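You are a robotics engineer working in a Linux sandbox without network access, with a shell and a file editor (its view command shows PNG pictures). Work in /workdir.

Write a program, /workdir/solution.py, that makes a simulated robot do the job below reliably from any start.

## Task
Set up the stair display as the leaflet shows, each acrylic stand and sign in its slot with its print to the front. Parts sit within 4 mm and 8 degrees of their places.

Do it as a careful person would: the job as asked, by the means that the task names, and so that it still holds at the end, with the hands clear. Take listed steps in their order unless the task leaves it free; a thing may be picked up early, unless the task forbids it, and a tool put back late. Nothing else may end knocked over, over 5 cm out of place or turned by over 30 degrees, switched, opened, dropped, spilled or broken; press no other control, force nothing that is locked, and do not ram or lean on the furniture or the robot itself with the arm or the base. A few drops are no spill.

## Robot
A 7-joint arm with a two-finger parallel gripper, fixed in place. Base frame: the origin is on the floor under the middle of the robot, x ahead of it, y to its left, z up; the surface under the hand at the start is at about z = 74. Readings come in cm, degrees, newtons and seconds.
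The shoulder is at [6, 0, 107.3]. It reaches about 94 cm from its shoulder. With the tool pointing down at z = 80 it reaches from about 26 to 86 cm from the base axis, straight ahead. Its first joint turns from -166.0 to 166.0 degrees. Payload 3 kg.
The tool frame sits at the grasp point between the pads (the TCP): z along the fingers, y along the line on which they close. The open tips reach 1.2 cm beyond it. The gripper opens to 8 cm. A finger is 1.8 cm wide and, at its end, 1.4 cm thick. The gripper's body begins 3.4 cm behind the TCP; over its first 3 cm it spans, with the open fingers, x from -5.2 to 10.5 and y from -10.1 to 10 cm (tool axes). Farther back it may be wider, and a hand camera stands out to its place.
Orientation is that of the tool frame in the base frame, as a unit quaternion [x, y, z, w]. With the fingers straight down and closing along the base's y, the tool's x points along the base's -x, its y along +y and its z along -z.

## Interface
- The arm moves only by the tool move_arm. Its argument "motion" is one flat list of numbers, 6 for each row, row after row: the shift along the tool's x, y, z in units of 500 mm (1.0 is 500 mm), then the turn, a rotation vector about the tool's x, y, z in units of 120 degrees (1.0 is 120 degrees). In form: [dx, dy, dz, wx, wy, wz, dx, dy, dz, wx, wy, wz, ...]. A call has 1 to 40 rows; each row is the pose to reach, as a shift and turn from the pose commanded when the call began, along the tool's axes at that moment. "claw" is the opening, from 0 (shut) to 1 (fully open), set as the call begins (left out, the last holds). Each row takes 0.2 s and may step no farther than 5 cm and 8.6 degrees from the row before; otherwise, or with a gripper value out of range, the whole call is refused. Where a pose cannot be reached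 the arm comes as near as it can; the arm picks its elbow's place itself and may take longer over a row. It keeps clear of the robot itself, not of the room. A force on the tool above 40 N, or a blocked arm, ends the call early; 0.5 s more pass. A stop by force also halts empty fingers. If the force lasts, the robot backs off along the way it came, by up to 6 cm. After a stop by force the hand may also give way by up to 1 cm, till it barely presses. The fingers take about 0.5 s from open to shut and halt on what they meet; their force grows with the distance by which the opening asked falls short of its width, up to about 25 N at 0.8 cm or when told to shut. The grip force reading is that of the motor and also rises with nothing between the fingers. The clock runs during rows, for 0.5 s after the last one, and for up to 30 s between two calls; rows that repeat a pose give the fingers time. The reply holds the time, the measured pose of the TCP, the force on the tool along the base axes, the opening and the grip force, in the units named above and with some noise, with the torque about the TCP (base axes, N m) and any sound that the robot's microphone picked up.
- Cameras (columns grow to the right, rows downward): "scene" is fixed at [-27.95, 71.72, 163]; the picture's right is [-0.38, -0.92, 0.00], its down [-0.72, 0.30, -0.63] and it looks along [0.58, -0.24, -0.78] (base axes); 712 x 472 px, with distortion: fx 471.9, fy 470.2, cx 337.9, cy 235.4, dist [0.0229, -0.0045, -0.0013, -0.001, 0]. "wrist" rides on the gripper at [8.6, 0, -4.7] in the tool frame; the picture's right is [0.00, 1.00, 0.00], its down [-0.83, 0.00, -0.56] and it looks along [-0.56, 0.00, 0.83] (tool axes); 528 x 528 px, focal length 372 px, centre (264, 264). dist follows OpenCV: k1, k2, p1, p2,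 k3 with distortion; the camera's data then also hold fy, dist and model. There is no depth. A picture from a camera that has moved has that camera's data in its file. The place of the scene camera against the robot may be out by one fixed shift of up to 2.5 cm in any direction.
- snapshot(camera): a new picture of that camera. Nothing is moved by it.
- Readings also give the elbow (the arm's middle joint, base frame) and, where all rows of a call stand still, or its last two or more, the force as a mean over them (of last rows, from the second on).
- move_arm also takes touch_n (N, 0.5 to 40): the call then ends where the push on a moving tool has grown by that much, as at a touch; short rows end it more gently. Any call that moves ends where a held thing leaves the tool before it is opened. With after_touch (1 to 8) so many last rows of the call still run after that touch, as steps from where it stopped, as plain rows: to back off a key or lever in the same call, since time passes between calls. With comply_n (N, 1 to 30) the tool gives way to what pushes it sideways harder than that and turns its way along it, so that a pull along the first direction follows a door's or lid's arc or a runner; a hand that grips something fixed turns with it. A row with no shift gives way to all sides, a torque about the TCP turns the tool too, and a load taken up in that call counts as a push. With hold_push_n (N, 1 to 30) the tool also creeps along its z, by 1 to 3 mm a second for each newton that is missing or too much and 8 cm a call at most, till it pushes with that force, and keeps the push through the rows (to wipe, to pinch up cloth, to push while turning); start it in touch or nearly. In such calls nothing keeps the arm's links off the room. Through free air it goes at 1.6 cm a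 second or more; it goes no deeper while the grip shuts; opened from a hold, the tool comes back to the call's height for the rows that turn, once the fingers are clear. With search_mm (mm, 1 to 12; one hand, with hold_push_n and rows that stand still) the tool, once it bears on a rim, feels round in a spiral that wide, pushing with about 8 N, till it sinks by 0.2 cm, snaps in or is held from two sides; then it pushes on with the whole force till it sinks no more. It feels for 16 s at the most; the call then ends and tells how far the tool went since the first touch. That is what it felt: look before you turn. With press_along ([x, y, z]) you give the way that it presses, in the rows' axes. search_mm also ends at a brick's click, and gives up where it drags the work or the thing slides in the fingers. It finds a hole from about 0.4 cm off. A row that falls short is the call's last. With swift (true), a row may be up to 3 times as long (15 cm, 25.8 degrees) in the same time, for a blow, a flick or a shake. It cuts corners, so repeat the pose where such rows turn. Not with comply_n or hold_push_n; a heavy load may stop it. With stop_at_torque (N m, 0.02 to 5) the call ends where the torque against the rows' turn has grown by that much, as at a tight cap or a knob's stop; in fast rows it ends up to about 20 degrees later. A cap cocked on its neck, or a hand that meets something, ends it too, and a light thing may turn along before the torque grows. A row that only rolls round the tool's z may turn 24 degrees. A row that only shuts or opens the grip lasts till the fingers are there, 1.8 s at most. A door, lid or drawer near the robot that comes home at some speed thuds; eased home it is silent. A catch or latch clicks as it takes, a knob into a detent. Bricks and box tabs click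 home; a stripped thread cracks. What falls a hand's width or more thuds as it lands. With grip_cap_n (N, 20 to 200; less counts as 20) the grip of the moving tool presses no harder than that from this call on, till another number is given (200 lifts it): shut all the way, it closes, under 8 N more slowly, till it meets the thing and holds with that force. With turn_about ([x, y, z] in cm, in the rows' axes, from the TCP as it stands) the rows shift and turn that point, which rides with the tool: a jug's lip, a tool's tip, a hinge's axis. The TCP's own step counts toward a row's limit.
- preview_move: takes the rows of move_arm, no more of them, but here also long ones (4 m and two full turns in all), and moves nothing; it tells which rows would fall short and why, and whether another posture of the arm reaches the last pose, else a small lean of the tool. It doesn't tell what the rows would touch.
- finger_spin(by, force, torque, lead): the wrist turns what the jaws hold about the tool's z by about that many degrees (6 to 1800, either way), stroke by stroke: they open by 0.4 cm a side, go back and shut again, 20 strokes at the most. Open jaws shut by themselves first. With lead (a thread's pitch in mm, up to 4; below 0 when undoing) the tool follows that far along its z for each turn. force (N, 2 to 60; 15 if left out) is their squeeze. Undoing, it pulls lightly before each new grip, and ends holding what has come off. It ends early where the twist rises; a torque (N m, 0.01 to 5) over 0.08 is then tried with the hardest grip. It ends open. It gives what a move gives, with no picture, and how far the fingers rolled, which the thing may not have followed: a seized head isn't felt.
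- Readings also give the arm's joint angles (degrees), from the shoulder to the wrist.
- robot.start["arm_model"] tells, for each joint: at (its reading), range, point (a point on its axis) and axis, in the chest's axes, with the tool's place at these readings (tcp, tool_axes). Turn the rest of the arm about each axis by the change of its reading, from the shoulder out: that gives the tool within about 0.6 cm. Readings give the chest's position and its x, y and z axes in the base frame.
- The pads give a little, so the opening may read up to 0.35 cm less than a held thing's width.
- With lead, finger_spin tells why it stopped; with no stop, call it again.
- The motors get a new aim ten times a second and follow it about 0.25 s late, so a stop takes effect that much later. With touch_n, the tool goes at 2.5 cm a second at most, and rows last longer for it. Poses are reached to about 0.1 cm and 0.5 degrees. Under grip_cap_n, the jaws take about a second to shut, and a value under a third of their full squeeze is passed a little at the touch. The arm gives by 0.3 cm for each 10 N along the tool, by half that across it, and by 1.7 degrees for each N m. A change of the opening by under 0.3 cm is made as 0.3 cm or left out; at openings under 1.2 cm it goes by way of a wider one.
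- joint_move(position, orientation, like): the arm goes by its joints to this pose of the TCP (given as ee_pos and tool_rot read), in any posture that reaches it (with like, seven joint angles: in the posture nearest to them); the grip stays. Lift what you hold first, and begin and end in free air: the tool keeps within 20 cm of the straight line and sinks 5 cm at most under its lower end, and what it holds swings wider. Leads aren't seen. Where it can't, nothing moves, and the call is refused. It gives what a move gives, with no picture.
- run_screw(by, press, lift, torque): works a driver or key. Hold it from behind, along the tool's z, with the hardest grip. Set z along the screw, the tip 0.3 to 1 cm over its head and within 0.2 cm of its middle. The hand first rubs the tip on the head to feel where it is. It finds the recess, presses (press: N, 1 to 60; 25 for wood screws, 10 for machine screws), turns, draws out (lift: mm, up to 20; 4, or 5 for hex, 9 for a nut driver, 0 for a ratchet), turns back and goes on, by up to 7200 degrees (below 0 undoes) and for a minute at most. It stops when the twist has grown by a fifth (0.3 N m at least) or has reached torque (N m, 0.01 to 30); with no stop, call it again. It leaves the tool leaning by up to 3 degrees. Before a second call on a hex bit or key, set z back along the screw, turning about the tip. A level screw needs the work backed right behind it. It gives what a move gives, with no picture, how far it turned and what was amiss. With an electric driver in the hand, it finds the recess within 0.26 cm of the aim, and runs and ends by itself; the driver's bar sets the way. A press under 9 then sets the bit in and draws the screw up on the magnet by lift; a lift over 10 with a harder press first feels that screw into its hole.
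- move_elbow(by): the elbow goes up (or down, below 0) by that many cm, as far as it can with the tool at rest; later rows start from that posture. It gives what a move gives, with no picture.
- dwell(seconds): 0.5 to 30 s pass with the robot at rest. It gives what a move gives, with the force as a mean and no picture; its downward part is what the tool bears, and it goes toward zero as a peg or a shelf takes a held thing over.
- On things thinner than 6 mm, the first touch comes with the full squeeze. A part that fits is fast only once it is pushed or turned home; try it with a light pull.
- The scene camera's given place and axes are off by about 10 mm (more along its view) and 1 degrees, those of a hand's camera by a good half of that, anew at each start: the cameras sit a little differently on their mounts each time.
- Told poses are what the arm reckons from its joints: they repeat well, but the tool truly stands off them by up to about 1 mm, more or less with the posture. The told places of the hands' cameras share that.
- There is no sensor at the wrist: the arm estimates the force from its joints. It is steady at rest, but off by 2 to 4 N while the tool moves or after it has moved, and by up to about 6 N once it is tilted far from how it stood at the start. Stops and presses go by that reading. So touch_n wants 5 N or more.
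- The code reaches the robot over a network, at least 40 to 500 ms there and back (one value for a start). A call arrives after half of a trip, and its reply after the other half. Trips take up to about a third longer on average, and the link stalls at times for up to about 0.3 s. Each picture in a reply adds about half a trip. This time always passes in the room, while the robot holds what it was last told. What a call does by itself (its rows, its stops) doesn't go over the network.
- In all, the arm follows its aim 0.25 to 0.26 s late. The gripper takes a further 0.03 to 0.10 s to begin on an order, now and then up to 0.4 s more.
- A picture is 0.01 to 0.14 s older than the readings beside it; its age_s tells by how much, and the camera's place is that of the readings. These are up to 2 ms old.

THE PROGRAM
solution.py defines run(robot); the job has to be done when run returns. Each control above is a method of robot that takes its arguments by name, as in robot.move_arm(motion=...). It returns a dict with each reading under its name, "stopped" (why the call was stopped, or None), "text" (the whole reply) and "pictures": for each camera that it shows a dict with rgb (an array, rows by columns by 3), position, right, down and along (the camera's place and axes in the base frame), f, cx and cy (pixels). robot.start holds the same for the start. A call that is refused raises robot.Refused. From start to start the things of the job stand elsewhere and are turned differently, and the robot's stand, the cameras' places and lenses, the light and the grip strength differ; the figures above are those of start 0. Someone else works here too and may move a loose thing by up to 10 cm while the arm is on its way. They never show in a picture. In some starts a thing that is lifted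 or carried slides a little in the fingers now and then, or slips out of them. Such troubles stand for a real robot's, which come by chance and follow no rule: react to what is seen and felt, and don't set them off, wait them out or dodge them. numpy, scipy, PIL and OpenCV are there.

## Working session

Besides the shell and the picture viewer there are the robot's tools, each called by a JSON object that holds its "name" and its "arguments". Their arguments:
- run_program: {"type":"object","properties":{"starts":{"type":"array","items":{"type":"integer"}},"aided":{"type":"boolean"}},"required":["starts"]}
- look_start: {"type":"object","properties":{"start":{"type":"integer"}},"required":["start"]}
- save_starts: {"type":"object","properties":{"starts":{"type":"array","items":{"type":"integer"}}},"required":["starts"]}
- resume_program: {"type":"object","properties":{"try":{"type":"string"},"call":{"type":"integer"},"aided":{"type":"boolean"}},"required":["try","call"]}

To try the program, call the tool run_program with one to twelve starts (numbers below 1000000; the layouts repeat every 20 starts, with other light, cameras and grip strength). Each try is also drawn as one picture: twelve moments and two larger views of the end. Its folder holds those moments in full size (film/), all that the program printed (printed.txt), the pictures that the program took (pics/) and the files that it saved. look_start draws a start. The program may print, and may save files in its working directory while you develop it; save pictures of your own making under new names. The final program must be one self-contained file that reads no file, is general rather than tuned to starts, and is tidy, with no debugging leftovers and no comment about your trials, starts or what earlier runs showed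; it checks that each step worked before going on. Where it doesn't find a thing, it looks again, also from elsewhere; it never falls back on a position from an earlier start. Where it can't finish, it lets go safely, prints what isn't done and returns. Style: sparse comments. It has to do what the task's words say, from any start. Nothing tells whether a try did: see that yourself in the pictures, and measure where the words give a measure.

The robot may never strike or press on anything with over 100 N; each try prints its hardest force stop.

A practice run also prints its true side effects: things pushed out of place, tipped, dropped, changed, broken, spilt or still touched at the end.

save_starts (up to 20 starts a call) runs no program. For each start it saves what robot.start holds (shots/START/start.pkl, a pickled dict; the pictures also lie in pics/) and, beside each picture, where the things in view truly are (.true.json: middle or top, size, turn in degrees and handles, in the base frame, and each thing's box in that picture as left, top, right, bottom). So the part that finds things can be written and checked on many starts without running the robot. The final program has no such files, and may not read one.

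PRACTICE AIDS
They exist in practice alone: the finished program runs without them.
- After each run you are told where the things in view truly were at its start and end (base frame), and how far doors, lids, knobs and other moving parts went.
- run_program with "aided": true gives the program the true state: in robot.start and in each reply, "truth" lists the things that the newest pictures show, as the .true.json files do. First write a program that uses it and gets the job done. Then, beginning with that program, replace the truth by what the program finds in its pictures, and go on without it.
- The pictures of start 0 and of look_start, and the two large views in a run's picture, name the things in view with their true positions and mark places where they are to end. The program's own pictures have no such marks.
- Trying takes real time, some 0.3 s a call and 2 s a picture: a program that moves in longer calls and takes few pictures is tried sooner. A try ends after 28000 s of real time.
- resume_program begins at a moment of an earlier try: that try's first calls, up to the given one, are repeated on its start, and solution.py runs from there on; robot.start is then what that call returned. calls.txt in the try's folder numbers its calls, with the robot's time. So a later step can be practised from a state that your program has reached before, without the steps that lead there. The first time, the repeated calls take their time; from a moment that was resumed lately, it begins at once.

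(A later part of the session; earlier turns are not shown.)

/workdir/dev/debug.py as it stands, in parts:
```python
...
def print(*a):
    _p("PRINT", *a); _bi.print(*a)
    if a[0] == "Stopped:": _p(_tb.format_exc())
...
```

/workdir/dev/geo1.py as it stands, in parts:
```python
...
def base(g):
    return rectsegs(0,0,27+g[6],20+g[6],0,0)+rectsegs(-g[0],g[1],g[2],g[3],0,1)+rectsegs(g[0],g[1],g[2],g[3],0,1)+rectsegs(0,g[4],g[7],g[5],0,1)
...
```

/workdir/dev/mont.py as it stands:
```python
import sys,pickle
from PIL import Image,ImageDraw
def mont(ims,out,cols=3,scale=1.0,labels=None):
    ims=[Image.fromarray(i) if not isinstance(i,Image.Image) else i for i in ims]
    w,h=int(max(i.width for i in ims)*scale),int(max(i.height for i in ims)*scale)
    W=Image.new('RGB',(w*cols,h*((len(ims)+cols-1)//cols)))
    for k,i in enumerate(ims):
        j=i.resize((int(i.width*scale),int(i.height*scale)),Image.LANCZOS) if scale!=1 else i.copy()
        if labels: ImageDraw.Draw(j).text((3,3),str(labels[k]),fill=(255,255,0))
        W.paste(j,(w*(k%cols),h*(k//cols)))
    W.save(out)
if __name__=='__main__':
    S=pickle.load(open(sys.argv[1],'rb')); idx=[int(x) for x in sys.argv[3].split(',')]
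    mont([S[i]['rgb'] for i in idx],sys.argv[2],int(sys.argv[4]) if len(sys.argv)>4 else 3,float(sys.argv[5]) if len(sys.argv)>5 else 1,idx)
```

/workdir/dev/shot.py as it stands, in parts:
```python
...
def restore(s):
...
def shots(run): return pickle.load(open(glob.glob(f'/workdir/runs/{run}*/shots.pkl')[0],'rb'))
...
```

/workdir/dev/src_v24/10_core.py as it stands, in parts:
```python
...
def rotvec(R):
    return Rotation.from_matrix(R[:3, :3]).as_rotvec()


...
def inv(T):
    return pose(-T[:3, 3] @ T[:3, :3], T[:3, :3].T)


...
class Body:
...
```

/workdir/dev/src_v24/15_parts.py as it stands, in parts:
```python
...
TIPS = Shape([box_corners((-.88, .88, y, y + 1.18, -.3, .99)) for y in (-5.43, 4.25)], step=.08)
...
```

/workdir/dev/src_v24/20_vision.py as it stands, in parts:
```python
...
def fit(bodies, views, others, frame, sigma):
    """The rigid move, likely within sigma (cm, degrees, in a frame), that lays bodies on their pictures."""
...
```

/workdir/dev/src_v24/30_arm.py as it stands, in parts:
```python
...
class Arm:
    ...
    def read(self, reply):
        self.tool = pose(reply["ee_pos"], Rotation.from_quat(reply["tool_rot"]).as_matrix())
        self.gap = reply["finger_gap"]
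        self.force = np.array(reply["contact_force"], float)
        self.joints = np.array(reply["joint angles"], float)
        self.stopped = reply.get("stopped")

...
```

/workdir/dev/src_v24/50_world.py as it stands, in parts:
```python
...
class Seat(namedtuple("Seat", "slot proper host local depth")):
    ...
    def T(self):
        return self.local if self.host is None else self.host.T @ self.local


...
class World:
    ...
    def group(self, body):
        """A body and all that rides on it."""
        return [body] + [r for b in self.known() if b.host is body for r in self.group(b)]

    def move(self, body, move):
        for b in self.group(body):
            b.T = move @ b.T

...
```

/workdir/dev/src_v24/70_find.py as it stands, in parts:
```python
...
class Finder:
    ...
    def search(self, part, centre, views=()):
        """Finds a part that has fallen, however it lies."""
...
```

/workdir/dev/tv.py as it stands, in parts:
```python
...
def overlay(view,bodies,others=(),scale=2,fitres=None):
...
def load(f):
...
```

```bash
cd /workdir && cat dev/src/70_find.py
```

```text
# ---------------------------------------------------------------- finding things

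STILL = (.07, .07, .03, .05, .05, .2)
NUDGED = (.4, .4, .04, .05, .05, 1.2)
SHIFTED = (1.5, 1.5, .04, .05, .05, 4)


def upright_frame(body):
    """A frame at a body's middle with z up and x along the body."""
    return level(pose(body.middle, body.T[:3, :3]), body.middle[2])


def lying(part, z):
    """The pose of a part that has sunk flat onto a level surface."""
    flat = turn(Z, heading(part.T)) @ turn(X, 180 * (part.T[2, 2] < 0))
    return shift(*part.middle[:2], z + np.ptp(part.shape.corners[:, 2]) / 2) @ flat @ shift(*-part.shape.middle)


class Finder:
    def __init__(self, hand, world):
        self.hand, self.world = hand, world

    def refit(self, body, views, *sigmas, least=.45):
        """Fits a body with all that rides on it, and takes the result if it is good. False if it is not there."""
        group = self.world.group(body)
        found = least_move(group, views, self.world.known(*group), upright_frame(body), sigmas or (STILL, NUDGED))
        hidden = found.count < 15
        if found.quality >= least and not hidden:
            self.world.move(body, found.move)
        return found.quality >= least or hidden

    def detect(self, body, guesses, views, sigma=(.8, .8, .25, .3, .3, 2.5), least=.42):
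        """Puts a body, with what rides on it, at the guess that fits the pictures best."""
        was = body.T
        riders = [(b, inv(was) @ b.T) for b in self.world.group(body)] if was is not None else [(body, np.eye(4))]
        others = self.world.known(*[b for b, _ in riders])
        best, most = None, .3
        for T in guesses:
            centre = apply(T, body.shape.middle)[None]
            near = sorted(views, key=lambda v: np.linalg.norm(v.project(centre) - (264, 220)))[:2]
            found = fit([b.at(T @ local) for b, local in riders], near[:1 + (body.shape is LEAFLET)], others,
                        upright_frame(body.at(T)), sigma)
            if found.quality > most and found.first > least and found.count > 40:
                best, most = found.move @ T, found.quality
        if best is not None:
            for b, local in riders:
                b.T = best @ local
        return best is not None

    def guesses(self, body, views, centre, reach):
        low, high = centre[:2] - reach, centre[:2] + reach
        if body.shape is LEAFLET:
            chart = Chart(views, TABLE + 1, low, high)
            white, other = chart.of("white"), chart.without("white")
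            found = chart.match([(white, (41, 2, 0, 1.3)), (other, (41, 1.5, 0, -1)), (chart.of("table"), (44, 3, 0, -2)),
                                 (other, (49, 2, 0, 1), (44, 2, 0, 1))], 4, 5, 360)
            return [T @ turn(X, 60) for T in found]
        chart = Chart(views, TABLE + np.ptp(body.shape.corners[:, 2]), low, high)
        free = chart.free_of([b for b in self.world.known(body) if b.host is None])
        if body.shape is SHELF:
            return chart.blocks(SHELF, free * chart.of(*body.paints), chart.without(*body.paints), 3)
        inside = free * np.minimum(chart.of("wood") + .8 * chart.without("wood", "table"), 1)
        found = chart.blocks(body.shape, inside, chart.of("table", "pink") + .3 * chart.without("wood", "table", "pink"), 4)
        return [T @ turn(Z, a) for T in found for a in (0, 180)]

    def table_bearing(self):
        scene = View(self.hand.robot.start["pictures"]["scene"])
        points = np.array([polar(b, r) for b in range(-130, 131, 3) for r in range(45, 90, 3)])
        pixels = scene.project(points)
        colours = scene.colours(pixels[None])[0] * gain_for(table_colours([scene]), "table")
        weight = (likeness(colours, ("table", "teal")) > .5) * scene.within(pixels)
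        return bearing_of(weight @ points / weight.sum()) if weight.any() else 0.0

    def survey(self):
        hand, world = self.hand, self.world
        middle = self.table_bearing()
        hand.line(shift(0, 0, max(0, 112 - hand.arm.aim[2, 3])) @ hand.arm.aim, 4)
        views, missing = [], [world.base, world.leaflet, world.tray, *world.shelves, world.rack]
        for bearings, radius in (((-39, -13, 13, 39), 69), ((64, -64), 64), ((-52, -26, 0, 26, 52), 78), ((90, -90), 60)):
            views += [hand.look(polar(middle + b, radius), 54, 68, middle + b) for b in bearings]
            missing = self.spot(missing, views)
            if not missing:
                break
        else:
            raise Trouble("could not find the " + ", ".join(b.name for b in missing))
        near = []
        for distance, elevation in ((34, 62), (26, 78), (30, 60), (24, 70)):
            near.append(hand.look(world.base.T[:3, 3], distance, elevation, unlike=near))
        for doubt in (1, .25):
            hand.mount, world.base.T = calibrate(world.base, views + near, hand.mount, doubt)
        for body in (world.leaflet, world.tray, world.rack, *world.shelves):
            self.refit(body, views + near, (.6, .6, .3, .3, .3, 1.5), least=.3)
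            if body is not world.leaflet:
                world.move(body, level(body.T, TABLE + np.ptp(body.shape.corners[:, 2])) @ inv(body.T))
        chart = Chart(views, TABLE, (-95, -95), (100, 95))
        ground = np.maximum(cv2.blur(chart.of("table"), (5, 5)), maximum_filter(1 - chart.free_of(world.known()), 9))
        inner = cv2.erode(ground, cv2.getStructuringElement(cv2.MORPH_ELLIPSE, (29, 29)))
        world.bare = chart.low + 2 * np.argwhere(inner[::4, ::4] > .4)
        self.identify()
        self.orient_panels()

    def spot(self, missing, views):
        """Looks for things in the survey's pictures; gives back those not found."""
        world = self.world

        def detect(body):
            return self.detect(body, self.guesses(body, views, polar(0, 0), 104), views)

        if world.base in missing:
            self.balance(views, table_colours(views), "table")
            if not self.detect(world.base, self.guesses(world.base, views, polar(0, 0), 104), views, (1, 1, .6, 1, 1, 2.5)):
                return missing
            top = np.mgrid[-8:8:.5, -6:6:.5, :1].reshape(3, -1).T
            samples = [face_colours(world.base, v, [], top) for v in views]
            self.balance(views, np.vstack([colours[seen] for colours, seen in samples]), "wood")
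            for doubt in (1, .4):
                self.hand.mount, world.base.T = calibrate(world.base, views, self.hand.mount, doubt)
        left = []
        for body in missing:
            if body is world.tray:
                body.T = np.eye(4)
                world.plate.sit(next(s for s in world.seats(world.plate) if s.slot == "tray"))
                for k, part in enumerate(world.stands):
                    part.sit(next(s for s in world.seats(part) if s.slot == ("tray", k)))
            if body is world.rack:
                body.T = np.eye(4)
                for side, part in zip((-1, 1), world.panels):
                    part.sit(next(s for s in world.seats(part) if s.slot == ("rack", side)))
            if body is not world.base and not detect(body):
                for b in world.group(body):
                    b.T = None
                left.append(body)
        return left

    def balance(self, views, colours, paint):
        gain = gain_for(colours, paint)
        self.hand.balance = self.hand.balance * gain
        for v in views:
            v.rgb = v.rgb * gain

    def identify(self):
        """Tells the stands in the tray apart by their prints."""
        world = self.world
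        seats = [p.seat for p in world.stands]
        points = np.mgrid[-.9:1:.2, 2.4:4.3:.2, .25:.26].reshape(3, -1).T
        score = np.zeros((9, 9))
        for distance, elevation, side in ((30, 52, 0), (28, 48, 25), (28, 48, -25)):
            view = self.hand.look(apply(world.tray.T, np.array([0, -3, 2])), distance, elevation,
                                  heading(world.tray.T) + 90 + side)
            self.refit(world.tray, [view], NUDGED, least=.3)
            for k, there in enumerate(world.stands):
                colours, seen = face_colours(there, view, [], points)
                score[:, k] += [(likeness(colours, p.paints[1:]) * seen).mean() for p in world.stands]
            parts, places = linear_sum_assignment(-score)
            if score[parts, places].min() > .2:
                break
        for part, k in zip(world.stands, places):
            part.sit(seats[k])

    def orient_panels(self):
        world = self.world
        views = [self.hand.look(apply(world.rack.T, 3 * Z), 32, 62, bearing_of(world.rack.middle))]
        for part in world.panels:
            ways = [s for s in world.seats(part) if s.slot == part.seat.slot]
            part.sit(max(ways, key=lambda s: fit([part.at(s.T)], views, world.known(part), s.T, np.full(6, .3)).quality))
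        self.refit(world.rack, views, NUDGED, least=.3)

    def locate(self, body, view):
        """Brings the pose of a body, and of what it stands in, up to date. True if it has hardly moved."""
        root, was = body.root, body.T
        seen = self.refit(root, [view], least=root.least_fit) or self.refit(root, [view], SHIFTED, least=.72)
        if not seen:
            self.relocate(root)
        steady = apart(was, body.T)[0] < .4 and apart(was, body.T)[1] < 2
        if steady and not seen:
            root.least_fit *= .8
        return steady and seen

    def see_held(self, view, bumped=False):
        """Corrects how the held part sits in the fingers; False if no way of sitting there fits the view."""
        hand = self.hand
        part, across, by_edges = hand.held, view.tool[:3, 1], hand.grip.width > 1.1
        up = unit(Z - across * across[2])
        pads = np.array([np.cross(across, up), across, up]).T
        # It may be as it was, slid down, shifted, turned between its rounded edges or, hardest to tell, pivoted.
        cases = [(0, pads, (.05, .04, .05, .4, 1, .4), 0), (-.4, pads, (.06, .04, .17, .4, 1, .4), .04),
                 (0, pads, (.3, .05, .5, .4, .7, .4), .04 if by_edges else .08)]
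        if by_edges and part.name in STANDS:
            cases.append((0, part.T[:3, :3], (.15, .2, .2, .7, .7, 5), .05))
        cases.append((0, pads, (.25, .05, .3, .6, 8, .6), .07 if bumped else .13))
        best, most = None, -1
        for slide, axes, sigma, margin in cases:
            guess = part.at(pose(slide * up) @ part.T)
            found = fit([guess], [view], self.world.known(part), pose(view.tool[:3, 3], axes), np.array(sigma))
            if best is None and found.count < 15:
                return True
            if found.quality > most + margin and found.count >= 15:
                best, most = found.move @ guess.T, found.quality
        if most > .38:
            part.T, hand.hold = best, inv(best) @ view.tool
        return most > .22

    def relocate(self, body):
        """Finds a body again that is no longer where it was."""
        views = []
        for distance in (42, 46, 36):
            views.append(self.hand.look(body.middle, distance, 75, unlike=views))
            if body in self.world.parts and body.shape is not SHELF:
                break
            guesses = [body.T] + self.guesses(body, views, body.middle, 40)
            if distance == 36:
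                guesses += [shift(x, y, 0) @ body.T for x in range(-10, 11, 4) for y in range(-10, 11, 4)]
            if self.detect(body, guesses, views, (1.2, 1.2, .1, .1, .1, 4), .55):
                return
        if body not in self.world.parts:
            raise Trouble(f"the {body.name} is not where it was")
        self.search(body, body.middle, views)

    def search(self, part, centre, views=()):
        """Finds a part that has fallen, however it lies."""
        hand, world = self.hand, self.world
        part.T = part.seat = part.host = None
        part.fallen, part.last = True, centre if part.last is None else part.last
        views, reach, size = list(views), 14 + part.shape.radius / 2, 24 + part.shape.radius
        for attempt in range(3):
            target = np.array([centre[0], centre[1], TABLE + 3])
            for distance, elevation in ((size + 8 * attempt, 72), (size + 8 * attempt, 55), (size, 55 - 8 * attempt)):
                views.append(hand.look(target, distance, elevation, unlike=views[-2:]))
            for body in world.known(world.leaflet):
                if body.host is None:
                    self.refit(body, views[-3:])
            T = self.pose_from(part, views[-5:], target, reach + 9 * attempt)[0]
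            if T is None:
                continue
            target = apply(T, part.shape.middle)
            close = []
            for elevation in (70, 50):
                close.append(hand.look(target, 15 + part.shape.radius, elevation, unlike=close))
            views += self.see_faces(part.at(T), close, world.known())
            T, quality = self.pose_from(part, views[-5:], target, 4, [T])
            if T is not None and quality > .45:
                part.T, part.least_fit = T, min(part.least_fit, .75 * quality)
                self.settle(part)
                return
        raise Stuck(f"the {part.name} is not to be seen")

    def see_faces(self, body, views, others):
        """The views, and as many more of a body's faces as it takes to tell which of them has the print."""
        views = list(views)
        for normal in sorted((body.T[:3, 2], -body.T[:3, 2]), key=lambda n: n @ (body.middle - SHOULDER)) * 2:
            if abs(print_side(body, views, others)) < 1.2 and normal[2] > -.3:
                elevation = np.clip(np.degrees(np.arcsin(np.clip(normal[2], -1, 1))), 35, 60) + 10 * (len(views) % 2)
                bearing = np.degrees(np.arctan2(-normal[1], -normal[0]))
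                views.append(self.hand.look(body.middle, 17 + body.shape.radius, elevation, bearing))
        return views

    def pose_from(self, part, views, centre, reach, guesses=()):
        others = self.world.known(part)
        evidence = [Evidence(v, part.paints, others) for v in views]
        places = seeds(evidence, centre, reach, self.world.bare)
        levels = np.array([TABLE] + [b.corners[:, 2].max() for b in others if b.shape in (BASE, TRAY, SHELF)])
        found = [T for place in places for T in silhouette_search(part.shape, evidence, place, levels)]
        found += [s.T for s in self.world.seats(part)[::2]
                  if part.shape.distance(apply(inv(s.T), np.array([centre, *places]))).min() < 2]
        best, most = None, .25
        for T in [*guesses, *found]:
            for guess in lookalikes(part.at(T)):
                result = fit([guess], views, others, upright_frame(guess), np.r_[.3, .3, .3, np.ones(3) * 20 / part.shape.radius])
                guess.T = result.move @ guess.T
                quality = result.quality * min(1, result.count / 60)
                if quality > most and print_side(guess, views, others) > -.3:
                    best, most = guess.T, quality
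        return best, most

    def settle(self, part):
        """Takes a part as seated, or as lying flat, where it is that near to it."""
        world = self.world
        if part.shape is SHELF and part.T[2, 2] < 0:
            part.T = part.T @ shift(0, 0, -1) @ turn(X, 180)
        for seat in world.seats(part):
            if np.linalg.norm(part.corners - part.at(seat.T).corners, axis=1).max() < .4:
                part.sit(seat)
                return
        if abs(part.T[2, 2]) > np.cos(np.radians(15 / part.shape.radius)):
            for host in [None] + [b for b in world.known(part) if b.shape in (BASE, TRAY, RACK, SHELF)]:
                flat = part.at(lying(part, host.corners[:, 2].max() if host else TABLE))
                borne = not host or host.shape.distance(apply(inv(host.T), part.middle[None] - .7 * Z)) < .1
                if borne and abs(flat.middle[2] - part.middle[2]) < .3:
                    part.T = flat.T
```

```bash
cd /workdir && sed -n 1,260p dev/src/20_vision.py
```

```text
# ---------------------------------------------------------------- vision

# Colours as log(red / green), log(blue / green), their spread, and the least brightness.
PAINTS = {
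    "wood": (.20, -.29, .09, 45), "table": (-.19, .17, .12, 25), "teal": (-.23, -.08, .08, 60),
    "pink": (.16, .01, .08, 65), "white": (.01, -.06, .09, 85), "navy": (-.05, .50, .20, 10),
    "black": (.0, -.05, .20, 5), "bear": (.40, -.43, .08, 35), "star": (1.25, -.19, .3, 50),
    "cat": (.56, -1.08, .22, 60), "fish": (.33, .44, .14, 45), "frog": (-.43, -.58, .16, 40),
    "cloud": (-.45, .30, .09, 50), "bird": (.20, -1.17, .22, 60), "rabbit": (.50, .08, .12, 60),
    "price": (.05, -.08, .12, 60), "glaring teal": (-.11, -.08, .06, 225), "dull navy": (.11, .14, .08, 20),
}

OUTLINE, CREASE, RIM = range(3)
Fit = namedtuple("Fit", "move quality count first matches")


class View:
    """One picture with the camera's pose and the hand as it stood."""

    def __init__(self, picture, mount=np.eye(4), balance=np.ones(3)):
        self.told = pose(picture["position"], np.array([picture[k] for k in ("right", "down", "along")]).T)
        self.told[:3, :3] = Rotation.from_matrix(self.told[:3, :3]).as_matrix()
        self.camera = self.told @ mount
        self.rgb = picture["rgb"].astype(np.float32) * np.float32(balance)
        self.f, self.centre = picture["f"], np.array([picture["cx"], picture["cy"]]) - .5
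        self.tool, self.hand = None, []

    @property
    def eye(self):
        return self.camera[:3, 3]

    def local(self, points):
        return (points - self.eye) @ self.camera[:3, :3]

    def project(self, points):
        c = self.local(points)
        return self.f * c[..., :2] / np.maximum(c[..., 2:], .1) + self.centre

    def rays(self, pixels):
        return np.c_[(pixels - self.centre) / self.f, np.ones(len(pixels))] @ self.camera[:3, :3].T

    def within(self, pixels, margin=0):
        return ((pixels >= margin) & (pixels <= np.array(self.rgb.shape[1::-1]) - 1 - margin)).all(-1)

    def colours(self, pixels):
        pixels = np.float32(pixels)
        return cv2.remap(self.rgb, pixels[..., 0], pixels[..., 1], cv2.INTER_LINEAR, borderMode=cv2.BORDER_REPLICATE)

    def depth(self, body, rays):
        """How far along the view each ray meets a body."""
        way = body.middle - self.eye
        near = np.linalg.norm(np.cross(unit(rays), way), axis=1) < body.shape.radius
        found = np.full(len(rays), np.inf)
        if near.any():
            found[near] = body.shape.entry(apply(inv(body.T), self.eye), rays[near] @ body.T[:3, :3])
        return found


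def likeness(rgb, paints):
    """From 0 to 1, how well colours match any of the paints."""
    log = np.log(rgb + 6)
    u, v, light = log[..., 0] - log[..., 1], log[..., 2] - log[..., 1], rgb.max(-1)
    return np.max([np.clip(3 * light / least - 2, 0, 1) / (1 + (((u - a) ** 2 + (v - b) ** 2) / (1.5 * s) ** 2) ** 2)
                   for a, b, s, least in (PAINTS[p] for p in paints)], axis=0)


def gain_for(colours, paint):
    """The white balance that makes these colours look like a paint."""
    log = np.log(np.median(colours, axis=0) + 6)
    return np.float32(np.exp(np.array([PAINTS[paint][0], 0, PAINTS[paint][1]]) - log + log[1]))


def table_colours(views):
    """The bluest pixels of some pictures."""
    colours = np.vstack([v.rgb[::4, ::4].reshape(-1, 3) for v in views])
    blue = (colours[:, 2] + 6) / (colours[:, 0] + 6)
    return colours[blue >= np.percentile(blue, 90)]


def model_edges(body, eye):
    """The edges of a body that stand out for an eye: their points, directions, outer sides and kinds."""
    eye = apply(inv(body.T), eye)
    edges, rims = body.shape.edges, body.shape.rims
    facing = ((eye - edges[:, :1]) * edges[:, 2:]).sum(2) > 0
    outline = (facing[:, 0] != facing[:, 1]) & (apply(body.T, edges[:, 0])[:, 2] > TABLE + .25)
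    up = edges[:, 2:] @ body.T[2, :3]
    crease = facing.all(1) & (up.max(1) > .8) & ((edges[:, 2] * edges[:, 3]).sum(1) < .3) & (body.shape is not TIPS)
    if abs(body.T[2, 2]) > .9 and body.shape is not TIPS:
        # Of what lies flat, the upper edges are sharper than the lower ones.
        outline &= up.min(1) > -.5
    rims = rims[unit(eye - rims[:, 0])[:, 2] > .35]
    outward = np.vstack([edges[outline, 2] + edges[outline, 3],
                         ((edges[:, 2] - edges[:, 3]) * np.sign(up[:, 1:] - up[:, :1]))[crease], rims[:, 3]])
    kinds = np.repeat([OUTLINE, CREASE, RIM], [outline.sum(), crease.sum(), len(rims)])
    edges = np.concatenate([edges[outline], edges[crease], rims])
    return apply(body.T, edges[:, 0]), edges[:, 1] @ body.T[:3, :3].T, outward @ body.T[:3, :3].T, kinds


def visible_edges(view, body, others):
    """Points on a body's edges that a view shows, with their outward normals in the picture and their kinds."""
    points, along, outward, kinds = model_edges(body, view.eye)
    pixels, depth = view.project(points), view.local(points)[:, 2]
    way = view.project(points + .01 * along) - pixels
    normals = unit(way[:, ::-1] * (1, -1))
    normals *= np.sign(((view.project(points + .01 * outward) - pixels) * normals).sum(1, keepdims=True))
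    keep = view.within(pixels, 5) & (depth > 3) & (np.linalg.norm(way, axis=1) * depth > .003 * view.f)
    points, pixels, normals, depth, kinds = (a[keep] for a in (points, pixels, normals, depth, kinds))
    outer, inner = view.rays(pixels + 3 * normals), view.rays(pixels - 3 * normals)
    keep = view.depth(body, outer) > np.where(kinds == OUTLINE, 1e3, depth - 1.5)
    for other in (*others, *view.hand):
        out, in_ = view.depth(other, np.vstack([outer, inner])).reshape(2, -1)
        keep &= np.minimum(out, in_ + .3) > depth - .05
        if other.paints[0] == body.paints[0]:
            keep &= (kinds != OUTLINE) | np.isinf(out)
    return points[keep], normals[keep], kinds[keep]


def edge_scores(view, paints, points, normals, kinds, reach):
    """Along each normal, in half pixels: how much each place looks like the body's edge, and its exact offset."""
    offsets = np.arange(-reach - 3, reach + 3.1, .5)
    pixels = view.project(points)[:, None] + offsets[:, None] * normals[:, None]
    across = normals[:, None, ::-1] * (1, -1)
    rgb = sum(view.colours(pixels + k * across) for k in (-1, 0, 1)) / 3
    change = np.linalg.norm(gaussian_filter1d(rgb, 1.2, axis=1, order=1), axis=2)
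    like, light = likeness(rgb, paints), rgb.sum(2)
    before, here, after = change[:, 5:-7], change[:, 6:-6], change[:, 7:-5]
    inside, outside = np.maximum(like[:, 2:-10], like[:, :-12]), np.minimum(like[:, 10:-2], like[:, 12:])
    darker = np.clip(6 * (1 - light[:, 9:-3] / (light[:, 3:-9] + 1)), 0, 1)
    faint = 1.2 + light[:, 6:-6] / 200
    score = (here > before) * (here >= after) * here ** 2 / (here ** 2 + faint ** 2) * (.15 + .85 * inside)
    score *= np.choose(kinds[:, None], [1 - .65 * outside, .6 + .4 * darker, darker]) * view.within(pixels[:, 6:-6], 1)
    exact = offsets[6:-6] + .25 * (after - before) / np.maximum(2 * here - before - after, 1e-6)
    return score, exact


def rates(view, points, normals, frame):
    """Pixels that each edge moves along its normal for small shifts and turns in a frame."""
    c = view.local(points)
    pull = (np.c_[normals, -(normals * c[:, :2]).sum(1) / c[:, 2]] * view.f / c[:, 2:]) @ view.camera[:3, :3].T
    return np.c_[pull @ frame[:3, :3], np.cross(points - frame[:3, 3], pull) @ frame[:3, :3]]


def best_step(score, J, sigma, now):
    """Random search for the step that lays most edges on edges of the picture."""
    random = np.random.default_rng(0)
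    pick = random.permutation(len(J))[:300]
    score, J, rows = score[pick], J[pick], np.arange(len(pick))
    best, width = np.zeros((1, 6)), 1.0
    spread = 2 * np.sqrt(((J * sigma) ** 2).sum(1).mean())
    for count in (1500, 600, 500, 400):
        blur = max(1.5, spread * width / 5)
        table = gaussian_filter1d(maximum_filter1d(score, 2 * int(blur) + 1, axis=1), blur / 1.5, axis=1)
        table = np.pad(table, ((0, 0), (1, 1)))
        steps = best[random.integers(len(best), size=count)] + random.normal(size=(count, 6)) * sigma * width
        steps = np.vstack([best, steps])
        index = np.clip((2 * steps @ J.T + table.shape[1] / 2).astype(int), 0, table.shape[1] - 1)
        value = table[rows, index].mean(1) - .004 * (((steps + now) / sigma) ** 2).sum(1)
        best, width = steps[np.argsort(-value)[:8]], width * .4
    return best[0]


def fit(bodies, views, others, frame, sigma):
    """The rigid move, likely within sigma (cm, degrees, in a frame), that lays bodies on their pictures."""
    sigma = np.maximum(np.r_[sigma[:3], np.radians(sigma[3:])], 1e-4)
    now, move = np.zeros(6), np.eye(4)
    for stage in ("search", "search", "settle", "settle"):
        moved = [b.at(move @ b.T) for b in bodies]
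        centre = move @ frame
        found = [(v, b, *visible_edges(v, b, [*others, *(m for m in moved if m is not b)]))
                 for v in views for b in moved]
        found = [f for f in found if len(f[2])]
        if sum(len(f[2]) for f in found) < 6:
            return Fit(np.eye(4), 0.0, 0, 0.0, [])
        J = np.vstack([rates(v, p, n, centre) for v, _, p, n, _ in found])
        width = sigma * (.4 if now.any() else 1)
        reach = int(np.clip(2.5 * np.sqrt(((J * width) ** 2).sum(1).max()), 4, 60)) if stage == "search" else 4
        score, exact = map(np.vstack, zip(*[edge_scores(v, b.paints, p, n, r, reach) for v, b, p, n, r in found]))
        # Edges of a rare direction count for more, those of the rounded stands for less.
        share = np.concatenate([(n @ n.T > .9).sum(1) ** -.5 * (.2 if b.name in STANDS else 1) for _, b, _, n, _ in found])
        share /= share.mean()
        step = best_step(score * share[:, None], J, width, now * width / sigma) if stage == "search" else np.zeros(6)
        # Each picture may also be shifted a little, and its blur may make things look fatter.
        J = np.c_[J, np.vstack([np.kron([v is u for u in views], np.c_[n, np.ones(len(n))]) for v, _, _, n, _ in found])]
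        prior = np.r_[sigma, (.8, .8, .4) * len(views)] ** -2
        rows, step, before = np.arange(len(J)), np.pad(step, (0, 3 * len(views))), np.pad(now, (0, 3 * len(views)))
        for tolerance in (1.5, 1.0, .7):
            fitness = score / (1 + ((exact - (J @ step)[:, None]) / tolerance) ** 2) ** 2
            column = fitness.argmax(1)
            weight, offset = share * fitness[rows, column], exact[rows, column]
            offset = np.where(weight > 0, offset, 0)
            A = J.T * weight * min(1.5, 150 * len(views) / len(J))
            step = np.linalg.solve(A @ J + np.diag(prior), A @ offset - before * prior)
        now = now + step[:6]
        move = frame @ pose(now[:3], rot(now[3:])) @ inv(frame)
    quality = score[rows, column] * np.exp(-((offset - J @ step) / 1.3) ** 2)
    cuts = np.cumsum([len(f[2]) for f in found])[:-1]
    matches = [(v, p, n, (v.project(p) * n).sum(1) + o, q, centre)
               for (v, _, p, n, _), o, q in zip(found, np.split(offset, cuts), np.split(quality, cuts))]
    first = np.concatenate([np.full(len(f[2]), f[1] is moved[0]) for f in found])
    return Fit(move, (share * quality).mean(), len(J), quality[first].sum() / max(first.sum(), 20), matches)


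def least_move(bodies, views, others, frame, sigmas, margin=.07):
    """The fit within the narrowest of the sigmas, unless a wider one is clearly better."""
    best = fit(bodies, views, others, frame, sigmas[0])
    for sigma in sigmas[1:]:
        if best.quality < .88:
            found = fit(bodies, views, others, frame, sigma)
            best = found if found.quality > best.quality + margin else best
    return best


def calibrate(base, views, mount, doubt):
    """The camera's true place on its mount and the base's pose, from views of the base and the fingertips."""
    of_base, of_tips = [], []
    for v in views:
        v.camera = v.told @ mount
        found = fit([base], [v], [], base.T, doubt * np.array([.8, .8, .8, 1, 1, 1.5]))
        of_base += found.matches if found.quality > .45 else []
        bare = copy.copy(v)
        bare.hand = []
        tips = Body("tips", TIPS, ("black", "white"), v.tool)
        found = fit([tips], [bare], [], v.tool, doubt * np.array([.4, .4, .4, .7, .7, .7]))
        of_tips += [(v, *m[1:]) for m in found.matches if found.quality > .55]
    start = level(base.T, TABLE + 2.2)

    def residuals(x):
        T = start @ pose(x[6:9], rot(x[9] * Z))
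        out = [x[:3] / .7, x[3:6] / .012, x[6:] / (5, 5, .08, 1)]
        for v in views:
            v.camera = v.told @ pose(x[:3], rot(x[3:6]))
        for matches, weight in ((of_base, .2), (of_tips, .3)):
            for v, points, normals, offsets, quality, frame in matches:
                points = apply((T if matches is of_base else v.tool) @ inv(frame), points)
                out.append(((v.project(points) * normals).sum(1) - offsets) * quality * weight)
        return np.concatenate(out)

    x = np.r_[mount[:3, 3], rotvec(mount), np.zeros(4)]
    for scale in (1, .2):
        x = least_squares(residuals, x, loss="soft_l1", f_scale=scale, x_scale="jac").x
    residuals(x)
    return pose(x[:3], rot(x[3:6])), start @ pose(x[6:9], rot(x[9] * Z))


def face_colours(body, view, others, points):
    """Colours at points of a body, and which of them a view shows."""
    points = apply(body.T, points)
    pixels, depth = view.project(points), view.local(points)[:, 2]
    rays = view.rays(pixels)
    seen = view.within(pixels, 2) & (depth > 2)
    for other in (*others, *view.hand):
        seen &= view.depth(other, rays) > depth - .1
    return view.colours(pixels[None])[0], seen


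def print_side(body, views, others):
    """Votes of the views: up to 1 each if the print is where the body's pose has it, down to -1 if not."""
    if body.shape in (PANEL, SHELF):
```

```bash
cd /workdir && cat dev/shot.py; cat dev/t33.py | head -40; grep -l "survey mount" runs/*/log.txt | while read f; do grep -H "survey mount" $f; done | python3 -c "
import sys,re
for l in sys.stdin:
    m=re.search(r'base \[([^]]*)\]',l); z=float(m.group(1).split()[2])
    if abs(z-76.2)>.12: print(l.split('/')[1], z, re.search(r'mount (.*) base',l).group(1))
"; grep -l "survey mount" runs/*/log.txt | wc -l
```

```text
# python3 dev/shot.py run out idx,idx [scale] [cols] [crop x0,y0,x1,y1]
exec(open('/workdir/dev/tv.py').read())
def restore(s):
    pic=dict(s['pic'],rgb=cv2.imdecode(s['pic']['rgb'],1)); v=View(pic,s['mount'],s['balance']); v.tool=s['tool']; v.bearing=0
    v.hand=[Body("finger", FINGER, ("black",), v.tool @ turn(Z, a) @ shift(0, s['gap'] / 2, 0)) for a in (0, 180)]
    w=World()
    for b,T in zip(w.bodies,s['poses']): b.T=T
    for p,st in zip(w.parts,s['seats']):
        if st:
            slot=st[0]; k=slot if slot is None or isinstance(slot,str) else slot[0]
            host={'groove':w.base,'step':w.base,'front':w.base,'tray':w.tray,'rack':w.rack,None:None}.get(k) if k!='shelf' else w.holder(('step',slot[1]))
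            p.seat=Seat(slot,st[1],host,st[2],1.0); p.host=host
    return v,w
def shots(run): return pickle.load(open(glob.glob(f'/workdir/runs/{run}*/shots.pkl')[0],'rb'))
if sys.argv[0].endswith('shot.py'):
    S=shots(sys.argv[1]); idx=[int(i) for i in sys.argv[3].split(',')]
    sc=float(sys.argv[4]) if len(sys.argv)>4 else 1; cols=int(sys.argv[5]) if len(sys.argv)>5 else 2
    ims=[]
    for i in idx:
        v,w=restore(S[i-1]); im=overlay(v,w.known() if not sys.argv[2].startswith('raw') else [],scale=sc)
        if len(sys.argv)>6:
            x0,y0,x1,y1=[int(float(a)*sc) for a in sys.argv[6].split(',')]; im=im[y0:y1,x0:x1]
        ims.append(im)
    mont(ims,'/workdir/v/'+sys.argv[2]+'.png',cols,1,idx)
# replays every logged search offline: python3 dev/t33.py runglob...
exec(open('/workdir/dev/shot.py').read())
import re,ast
def bare_of(S):
    k=[j for j,s in enumerate(S) if s['poses'][0] is not None][0]
    V=[restore(dict(s,mount=S[-1]['mount'],balance=S[-1]['balance']))[0] for s in S[:k]]; w0=restore(S[k+6])[1]
    chart=Chart(V,TABLE,(-95,-95),(100,95))
    ground = np.maximum(cv2.blur(chart.of("table"), (5, 5)), maximum_filter(1 - chart.free_of(w0.known()), 9))
    inner = cv2.erode(ground, cv2.getStructuringElement(cv2.MORPH_ELLIPSE, (29, 29)))
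    return chart.low + 2 * np.argwhere(inner[::4, ::4] > .4)
for d in sorted(sum([glob.glob('/workdir/runs/'+a+'*') for a in sys.argv[1:]],[])):
    if not __import__('os').path.exists(d+'/shots.pkl'): continue
    L=open(d+'/log.txt').read().split('\n'); S=None
    for j,l in enumerate(L):
        m=re.search(r'p(\d+)\] SEARCH (.*?) \[(.*?)\]',l)
        if not m or not ('slipped' in L[j-1] or 'let go' in L[j-1]): continue
        f=next((x for x in L[j:] if 'found '+m[2] in x),None)
        t=f and re.search(r"'centre': (\[.*?\])",f)
        if not t: continue
        if S is None: S=pickle.load(open(d+'/shots.pkl','rb')); bare=bare_of(S)
        i=int(m[1]); V=[restore(s)[0] for s in S[i:i+3]]; w=restore(S[i+2])[1]; w.bare=bare
        part=[p for p in w.parts if p.name==m[2] and p.T is None][0]; c=np.array([float(x) for x in m[3].split()]); t0=time.time()
        T,q=Finder(None,w).pose_from(part,V,c,14+part.shape.radius/2)
        print(d[-12:],m[2],i,None if T is None else (apply(T,part.shape.middle)-ast.literal_eval(t[1])).round(1),round(q,2),T is not None and (round(heading(T)),re.search(r"'yaw': (.*?),",f)[1],round(print_side(part.at(T),V,w.known()),1)),round(time.time()-t0,1),flush=True)
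017_start49 76.05 [-0.13  0.14  0.  ] [-0.  -0.4 -0.2]
018_start62 76.08 [-0.21 -0.18  0.84] [ 0.6 -0.2 -0.2]
019_start80 76.46 [-0.4  -1.06  0.44] [-0.1  0.3  0.6]
027_start733 76.37 [-0.17  0.4   0.94] [ 0.2 -0.6 -0.8]
031_start801 75.97 [0.22 0.1  0.17] [0.  0.1 0.3]
031_start805 75.97 [ 0.5  -0.17 -0.93] [ 0.7  0.6 -0.1]
032_start801 75.96 [0.2  0.09 0.18] [0.  0.1 0.3]
032_start805 75.97 [ 0.5  -0.18 -0.94] [ 0.7  0.6 -0.1]
038_start829 76.56 [-0.17 -0.08 -0.73] [-1.2  0.3 -0.3]
042_start835 75.81 [ 0.41 -0.16  1.05] [ 0.4 -0.1 -0.4]
107
```

```bash
cd /workdir && cat dev/tv.py | head -40; cat > dev/t53.py <<'E'
exec(open('/workdir/dev/shot.py').read())
run=sys.argv[1]; S=shots(run)
k=[j for j,s in enumerate(S) if s['poses'][0] is not None][0]+4
m=S[-1]['mount']; print('mount',m[:3,3].round(2),np.degrees(rotvec(m)).round(2), 'first', S[k-1]['mount'][:3,3].round(2), np.degrees(rotvec(S[k-1]['mount'])).round(2))
V=[restore(dict(s,mount=m,balance=S[-1]['balance']))[0] for s in S[:k]]
w=restore(S[k+1])[1]; base=w.base
print([t for s in S[:4] for t in s['truth'] or [] if 'base' in t['name']][:1], base.T[:3,3], V[0].f)
ims=[]
for v in V:
    f=fit([base],[v],[],base.T,.25*np.array([.8,.8,.8,1,1,1.5]))
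    bare=copy.copy(v); bare.hand=[]
    tips=Body("tips",TIPS,("black","white"),v.tool)
    g=fit([tips],[bare],[],v.tool,np.array([.4,.4,.4,.7,.7,.7]))
    D=inv(v.tool)@g.move@v.tool; E=inv(base.T)@f.move@base.T
    print(round(f.quality,2),f.count,E[:3,3].round(2),'| tips',round(g.quality,2),g.count,D[:3,3].round(2),np.degrees(rotvec(D)).round(1))
    ims.append(overlay(bare,[base,tips],scale=1))
mont([ims[i] for i in (1,4,5,6)],'/workdir/v/a.png',2,1,[1,4,5,6])
E
python3 dev/t53.py 042_start835
```

```text
import sys,pickle,numpy as np,cv2,time
src=''.join(open('/workdir/dev/src/'+f).read() for f in sorted(__import__('os').listdir('/workdir/dev/src')) if f.endswith('.py'))
exec(compile(src,'src','exec'))
sys.path.insert(0,'/workdir/dev')
from mont import mont
def overlay(view,bodies,others=(),scale=2,fitres=None):
    im=cv2.resize(np.clip(view.rgb,0,255).astype(np.uint8),None,fx=scale,fy=scale,interpolation=cv2.INTER_CUBIC)
    for b in bodies:
        p,n,r=visible_edges(view,b,[o for o in (*others,*bodies) if o is not b])
        if not len(p): continue
        sc,ex=edge_scores(view,b.paints,p,n,r,4); q=(sc*np.exp(-(np.clip(ex,-9,9)/1.3)**2)).max(1)
        for u,k in zip(view.project(p),q):
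            cv2.circle(im,tuple((((u+.5)*scale-.5)*16).round().astype(int).tolist()),16,(0,255,0) if k>.5 else (255,255,0) if k>.2 else (255,0,0),-1,cv2.LINE_AA,4)
    return im
import glob
def load(f):
    S=pickle.load(open(f,'rb')); t=[t for p in S for t in p['truth'] if t['name']=='display base'][0]
    base=Body('base',BASE,['wood'],pose(np.add(t['centre'],(0,0,1.1)))@turn(Z,t['yaw']))
    V=[View(p) for p in S]
    M=np.mean([inv(p['tool'])@v.told for v,p in zip(V,S)],0); M=pose(M[:3,3],rot(rotvec(M)))
    for v in V: v.tool=v.told@inv(M)
    m,T,n=calibrate(base,[v for v,p in zip(V,S) if p['tag']=='base' or p is S[1]])
    d=inv(base.T)@T; base.T=T
    for v in V: v.camera=v.told@m
    return S,V,base,m,d
import json
def truth_world(n):
    T=[]
    for f in glob.glob(f'/workdir/shots/{n}/pics/*.true.json'):
        d=json.load(open(f)); d=d if isinstance(d,list) else d.get('things',d)
        T+=[t for t in d if not any(t['name']==u['name'] and t['centre']==u['centre'] for u in T)]
    w=World(); P=lambda t,z: pose((*t['centre'][:2],z))@turn(Z,t['yaw'])
    g=lambda s:[t for t in T if s in t['name']]
    w.base.T=P(g('display base')[0],76.2); w.tray.T=P(g('frog')[0],76)@shift(0,3,0)
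    ps=g('panel'); a=P(ps[0],76.2)
    if len(ps)>1: a[:2,3]=np.mean([p['centre'][:2] for p in ps],0)
    else: a=a@shift(0,-3,0)
    w.rack.T=a
    for p,s in zip(w.panels,(-1,1)): p.sit([q for q in w.seats(p) if q.slot==('rack',s)][0])
    for s,t in zip(w.shelves,g('shelf')): s.T=P(t,75)
mount [ 0.41 -0.16  1.05] [ 0.37 -0.11 -0.43] first [ 0.08 -0.11  0.61] [ 0.44 -0.33  0.  ]
[{'name': 'display base', 'centre': [62.5, 18.8, 75.1], 'size': [27.0, 20.0, 2.2], 'yaw': 1.0, 'tilt': 0, 'foot_top_z': [74.0, 76.2]}] [62.57026557 18.86334444 75.81262247] 372.2
0.0 0 [0. 0. 0.] | tips 0.35 39 [-0.06 -0.56  0.4 ] [-0.1 -0.   0.2]
0.94 398 [ 0.01 -0.06 -0.05] | tips 0.29 38 [0.18 0.03 0.22] [-0.1  0.   0.1]
0.96 438 [ 0.03 -0.03 -0.04] | tips 0.44 42 [ 0.08 -0.18  0.29] [-0.  -0.1  0.2]
0.98 206 [-0.    0.04 -0.06] | tips 0.38 42 [ 0.09 -0.18  0.29] [-0.1 -0.1  0.2]
0.96 441 [ 0.01  0.01 -0.04] | tips 0.39 42 [ 0.08 -0.18  0.29] [-0.  -0.1  0.2]
0.97 436 [-0.    0.03  0.03] | tips 0.44 42 [ 0.08 -0.19  0.3 ] [-0.1 -0.   0.1]
0.95 438 [-0.01 -0.03  0.01] | tips 0.38 42 [ 0.08 -0.19  0.29] [-0.1 -0.   0.1]
0.95 424 [-0.03  0.01  0.  ] | tips 0.36 42 [ 0.08 -0.18  0.29] [-0.1 -0.1  0.2]
```

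View /workdir/v/a.png

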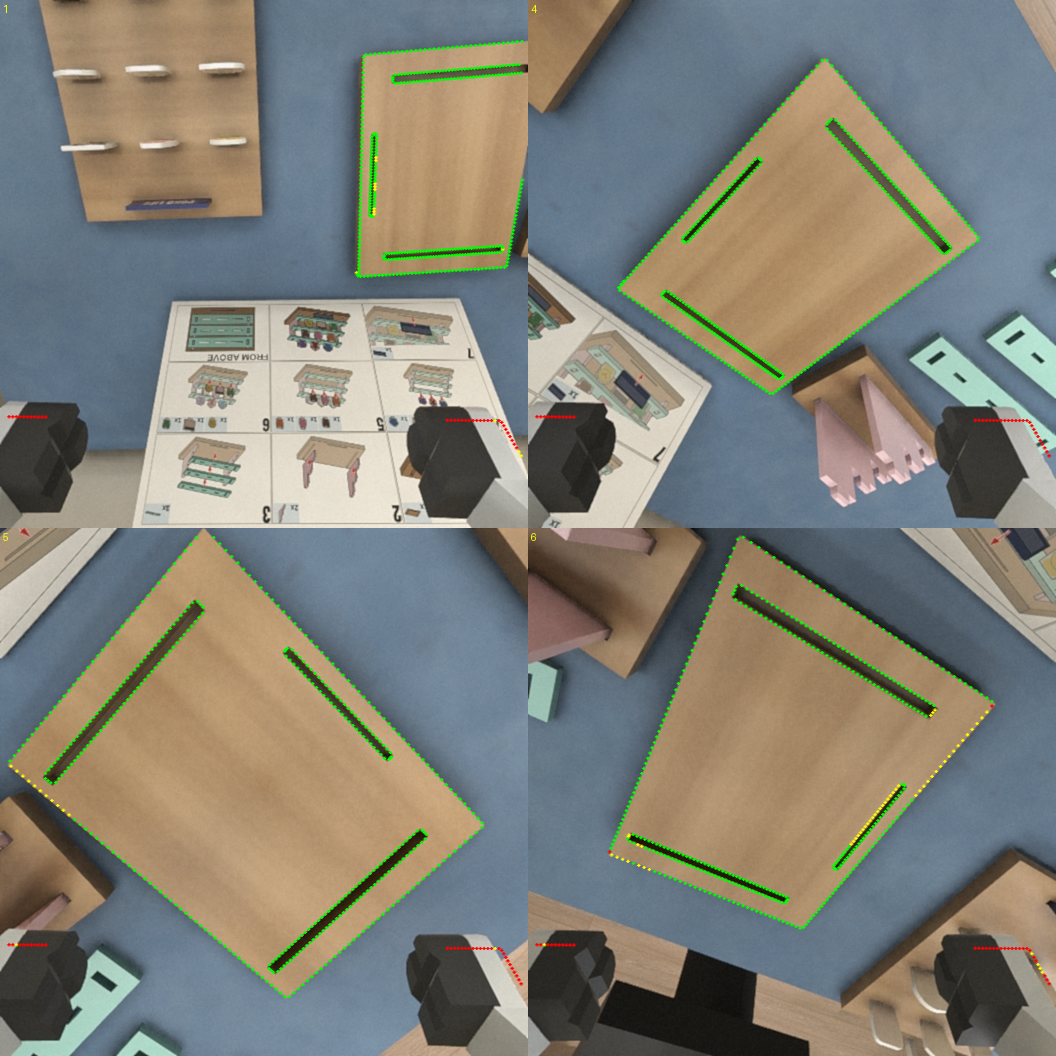

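```bash
cd /workdir && cat > dev/t54.py <<'E'
# keeps the calibration pictures of all runs in one small file
import pickle,glob,os,re
out={}
for d in sorted(glob.glob('/workdir/runs/*')):
    n=int(d.split('start')[-1].split('_')[0]) if 'start' in d else None
    if not os.path.exists(d+'/shots.pkl') or 'survey mount' not in open(d+'/log.txt').read() or int(os.path.basename(d)[:3])<15: continue
    S=pickle.load(open(d+'/shots.pkl','rb'))
    k=[j for j,s in enumerate(S) if s['poses'][0] is not None][0]
    out[n]=(os.path.basename(d),k,S[:k+6])
pickle.dump(out,open('/workdir/dev/calib.pkl','wb')); print(len(out))
E
python3 dev/t54.py; ls -la dev/calib.pkl; for r in 031_start801 031_start805 038_start829; do python3 dev/t53.py $r; cp v/a.png v/a_$r.png; done; python3 -c "
import cv2,numpy as np
ims=[cv2.imread('/workdir/v/a_%s.png'%r) for r in '031_start801 031_start805 038_start829'.split()]
cv2.imwrite('/workdir/v/b.png',np.vstack([np.vstack([i[370:528],i[898:]]) for i in ims]))"
```

```text
mount [0.22 0.1  0.17] [0.01 0.11 0.27] first [ 0.18  0.05 -0.06] [-0.09  0.12  0.29]
[] [29.83580545 47.80631005 75.97361996] 372.2
0.0 0 [0. 0. 0.] | tips 0.37 60 [-0.03  0.    0.17] [-0.3 -0.1  0.2]
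0.95 292 [-0.03  0.01 -0.  ] | tips 0.47 60 [-0.03  0.01  0.16] [-0.2 -0.1  0.2]
0.97 429 [-0.    0.01 -0.02] | tips 0.36 59 [-0.04  0.    0.12] [ 0.2 -0.  -0.1]
0.97 246 [0.   0.   0.01] | tips 0.37 60 [-0.03  0.01  0.16] [-0.3 -0.   0.2]
0.95 441 [ 0.01 -0.   -0.01] | tips 0.42 60 [-0.03  0.    0.17] [-0.3 -0.1  0.2]
0.96 433 [ 0.01 -0.03  0.01] | tips 0.42 60 [-0.02  0.02  0.16] [-0.2 -0.1  0.2]
0.97 438 [ 0.    0.05 -0.03] | tips 0.38 60 [-0.05  0.03  0.17] [-0.3  0.   0.2]
0.96 424 [ 0.02 -0.   -0.01] | tips 0.45 60 [-0.03  0.02  0.16] [-0.2 -0.2  0.2]
mount [ 0.5  -0.17 -0.93] [ 0.68  0.64 -0.14] first [ 0.08 -0.2  -1.19] [0.67 0.37 0.38]
[] [36.17399048 46.14860067 75.96699431] 372.2
0.96 146 [-0.01 -0.02 -0.07] | tips 0.3 62 [-0.08  0.04  0.14] [ 0.1 -0.  -0. ]
0.97 441 [ 0.01 -0.04 -0.02] | tips 0.4 62 [-0.07  0.03  0.13] [ 0.1 -0.2 -0.1]
0.96 438 [-0.    0.03 -0.01] | tips 0.41 62 [-0.06  0.03  0.12] [ 0.1 -0.2 -0.1]
0.98 110 [-0.03  0.02 -0.07] | tips 0.4 62 [-0.06  0.03  0.12] [ 0.  -0.1 -0.1]
0.96 441 [0.01 0.01 0.  ] | tips 0.37 62 [-0.07  0.04  0.13] [ 0.2 -0.1  0. ]
0.96 428 [0.01 0.   0.02] | tips 0.5 62 [-0.05  0.03  0.12] [ 0.2 -0.   0.1]
0.96 441 [ 0.   -0.01  0.  ] | tips 0.34 62 [-0.06  0.04  0.12] [ 0.1 -0.1 -0. ]
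0.97 418 [-0.01 -0.    0.01] | tips 0.45 62 [-0.06  0.03  0.12] [ 0.1 -0.1 -0. ]
mount [-0.17 -0.08 -0.73] [-1.2   0.31 -0.26] first [-0.34  0.01 -0.37] [-1.09  0.24 -0.06]
[{'name': 'display base', 'centre': [56.1, 21.5, 75.1], 'size': [27.0, 20.0, 2.2], 'yaw': -87.0, 'tilt': 0, 'foot_top_z': [74.0, 76.2]}] [56.03492365 21.42931417 76.56497406] 372.2
0.94 40 [-0.08 -0.06  0.02] | tips 0.45 62 [-0.25 -0.24  0.02] [ 0.1 -0.1 -0. ]
0.98 382 [-0.03  0.01 -0.07] | tips 0.41 62 [-0.26  0.28  0.03] [ 0.3 -0.2 -0.1]
0.98 438 [-0.   -0.01 -0.04] | tips 0.42 62 [-0.26  0.27  0.03] [ 0.2 -0.2 -0.2]
0.98 238 [ 0.02  0.04 -0.  ] | tips 0.45 62 [ 0.12  0.   -0.25] [ 0.2 -0.2 -0.1]
0.97 442 [-0.02  0.01 -0.04] | tips 0.42 62 [-0.25 -0.23  0.02] [ 0.2 -0.1 -0.1]
0.97 432 [ 0.02  0.01 -0.04] | tips 0.42 62 [ 0.13  0.02 -0.26] [ 0.2 -0.1 -0. ]
0.97 442 [-0.02 -0.07 -0.01] | tips 0.37 62 [-0.26  0.27  0.03] [ 0.2 -0.1 -0.2]
0.96 422 [-0.01  0.01  0.  ] | tips 0.49 62 [-0.25 -0.24  0.02] [ 0.2 -0.1 -0. ]Traceback (most recent call last):
  File "/workdir/dev/t54.py", line 6, in <module>
    if not os.path.exists(d+'/shots.pkl') or 'survey mount' not in open(d+'/log.txt').read() or int(os.path.basename(d)[:3])<15: continue
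                                                                   ~~~~^^^^^^^^^^^^^^
FileNotFoundError: [Errno 2] No such file or directory: '/workdir/runs/003_start2/log.txt'
ls: cannot access 'dev/calib.pkl': No such file or directory
```

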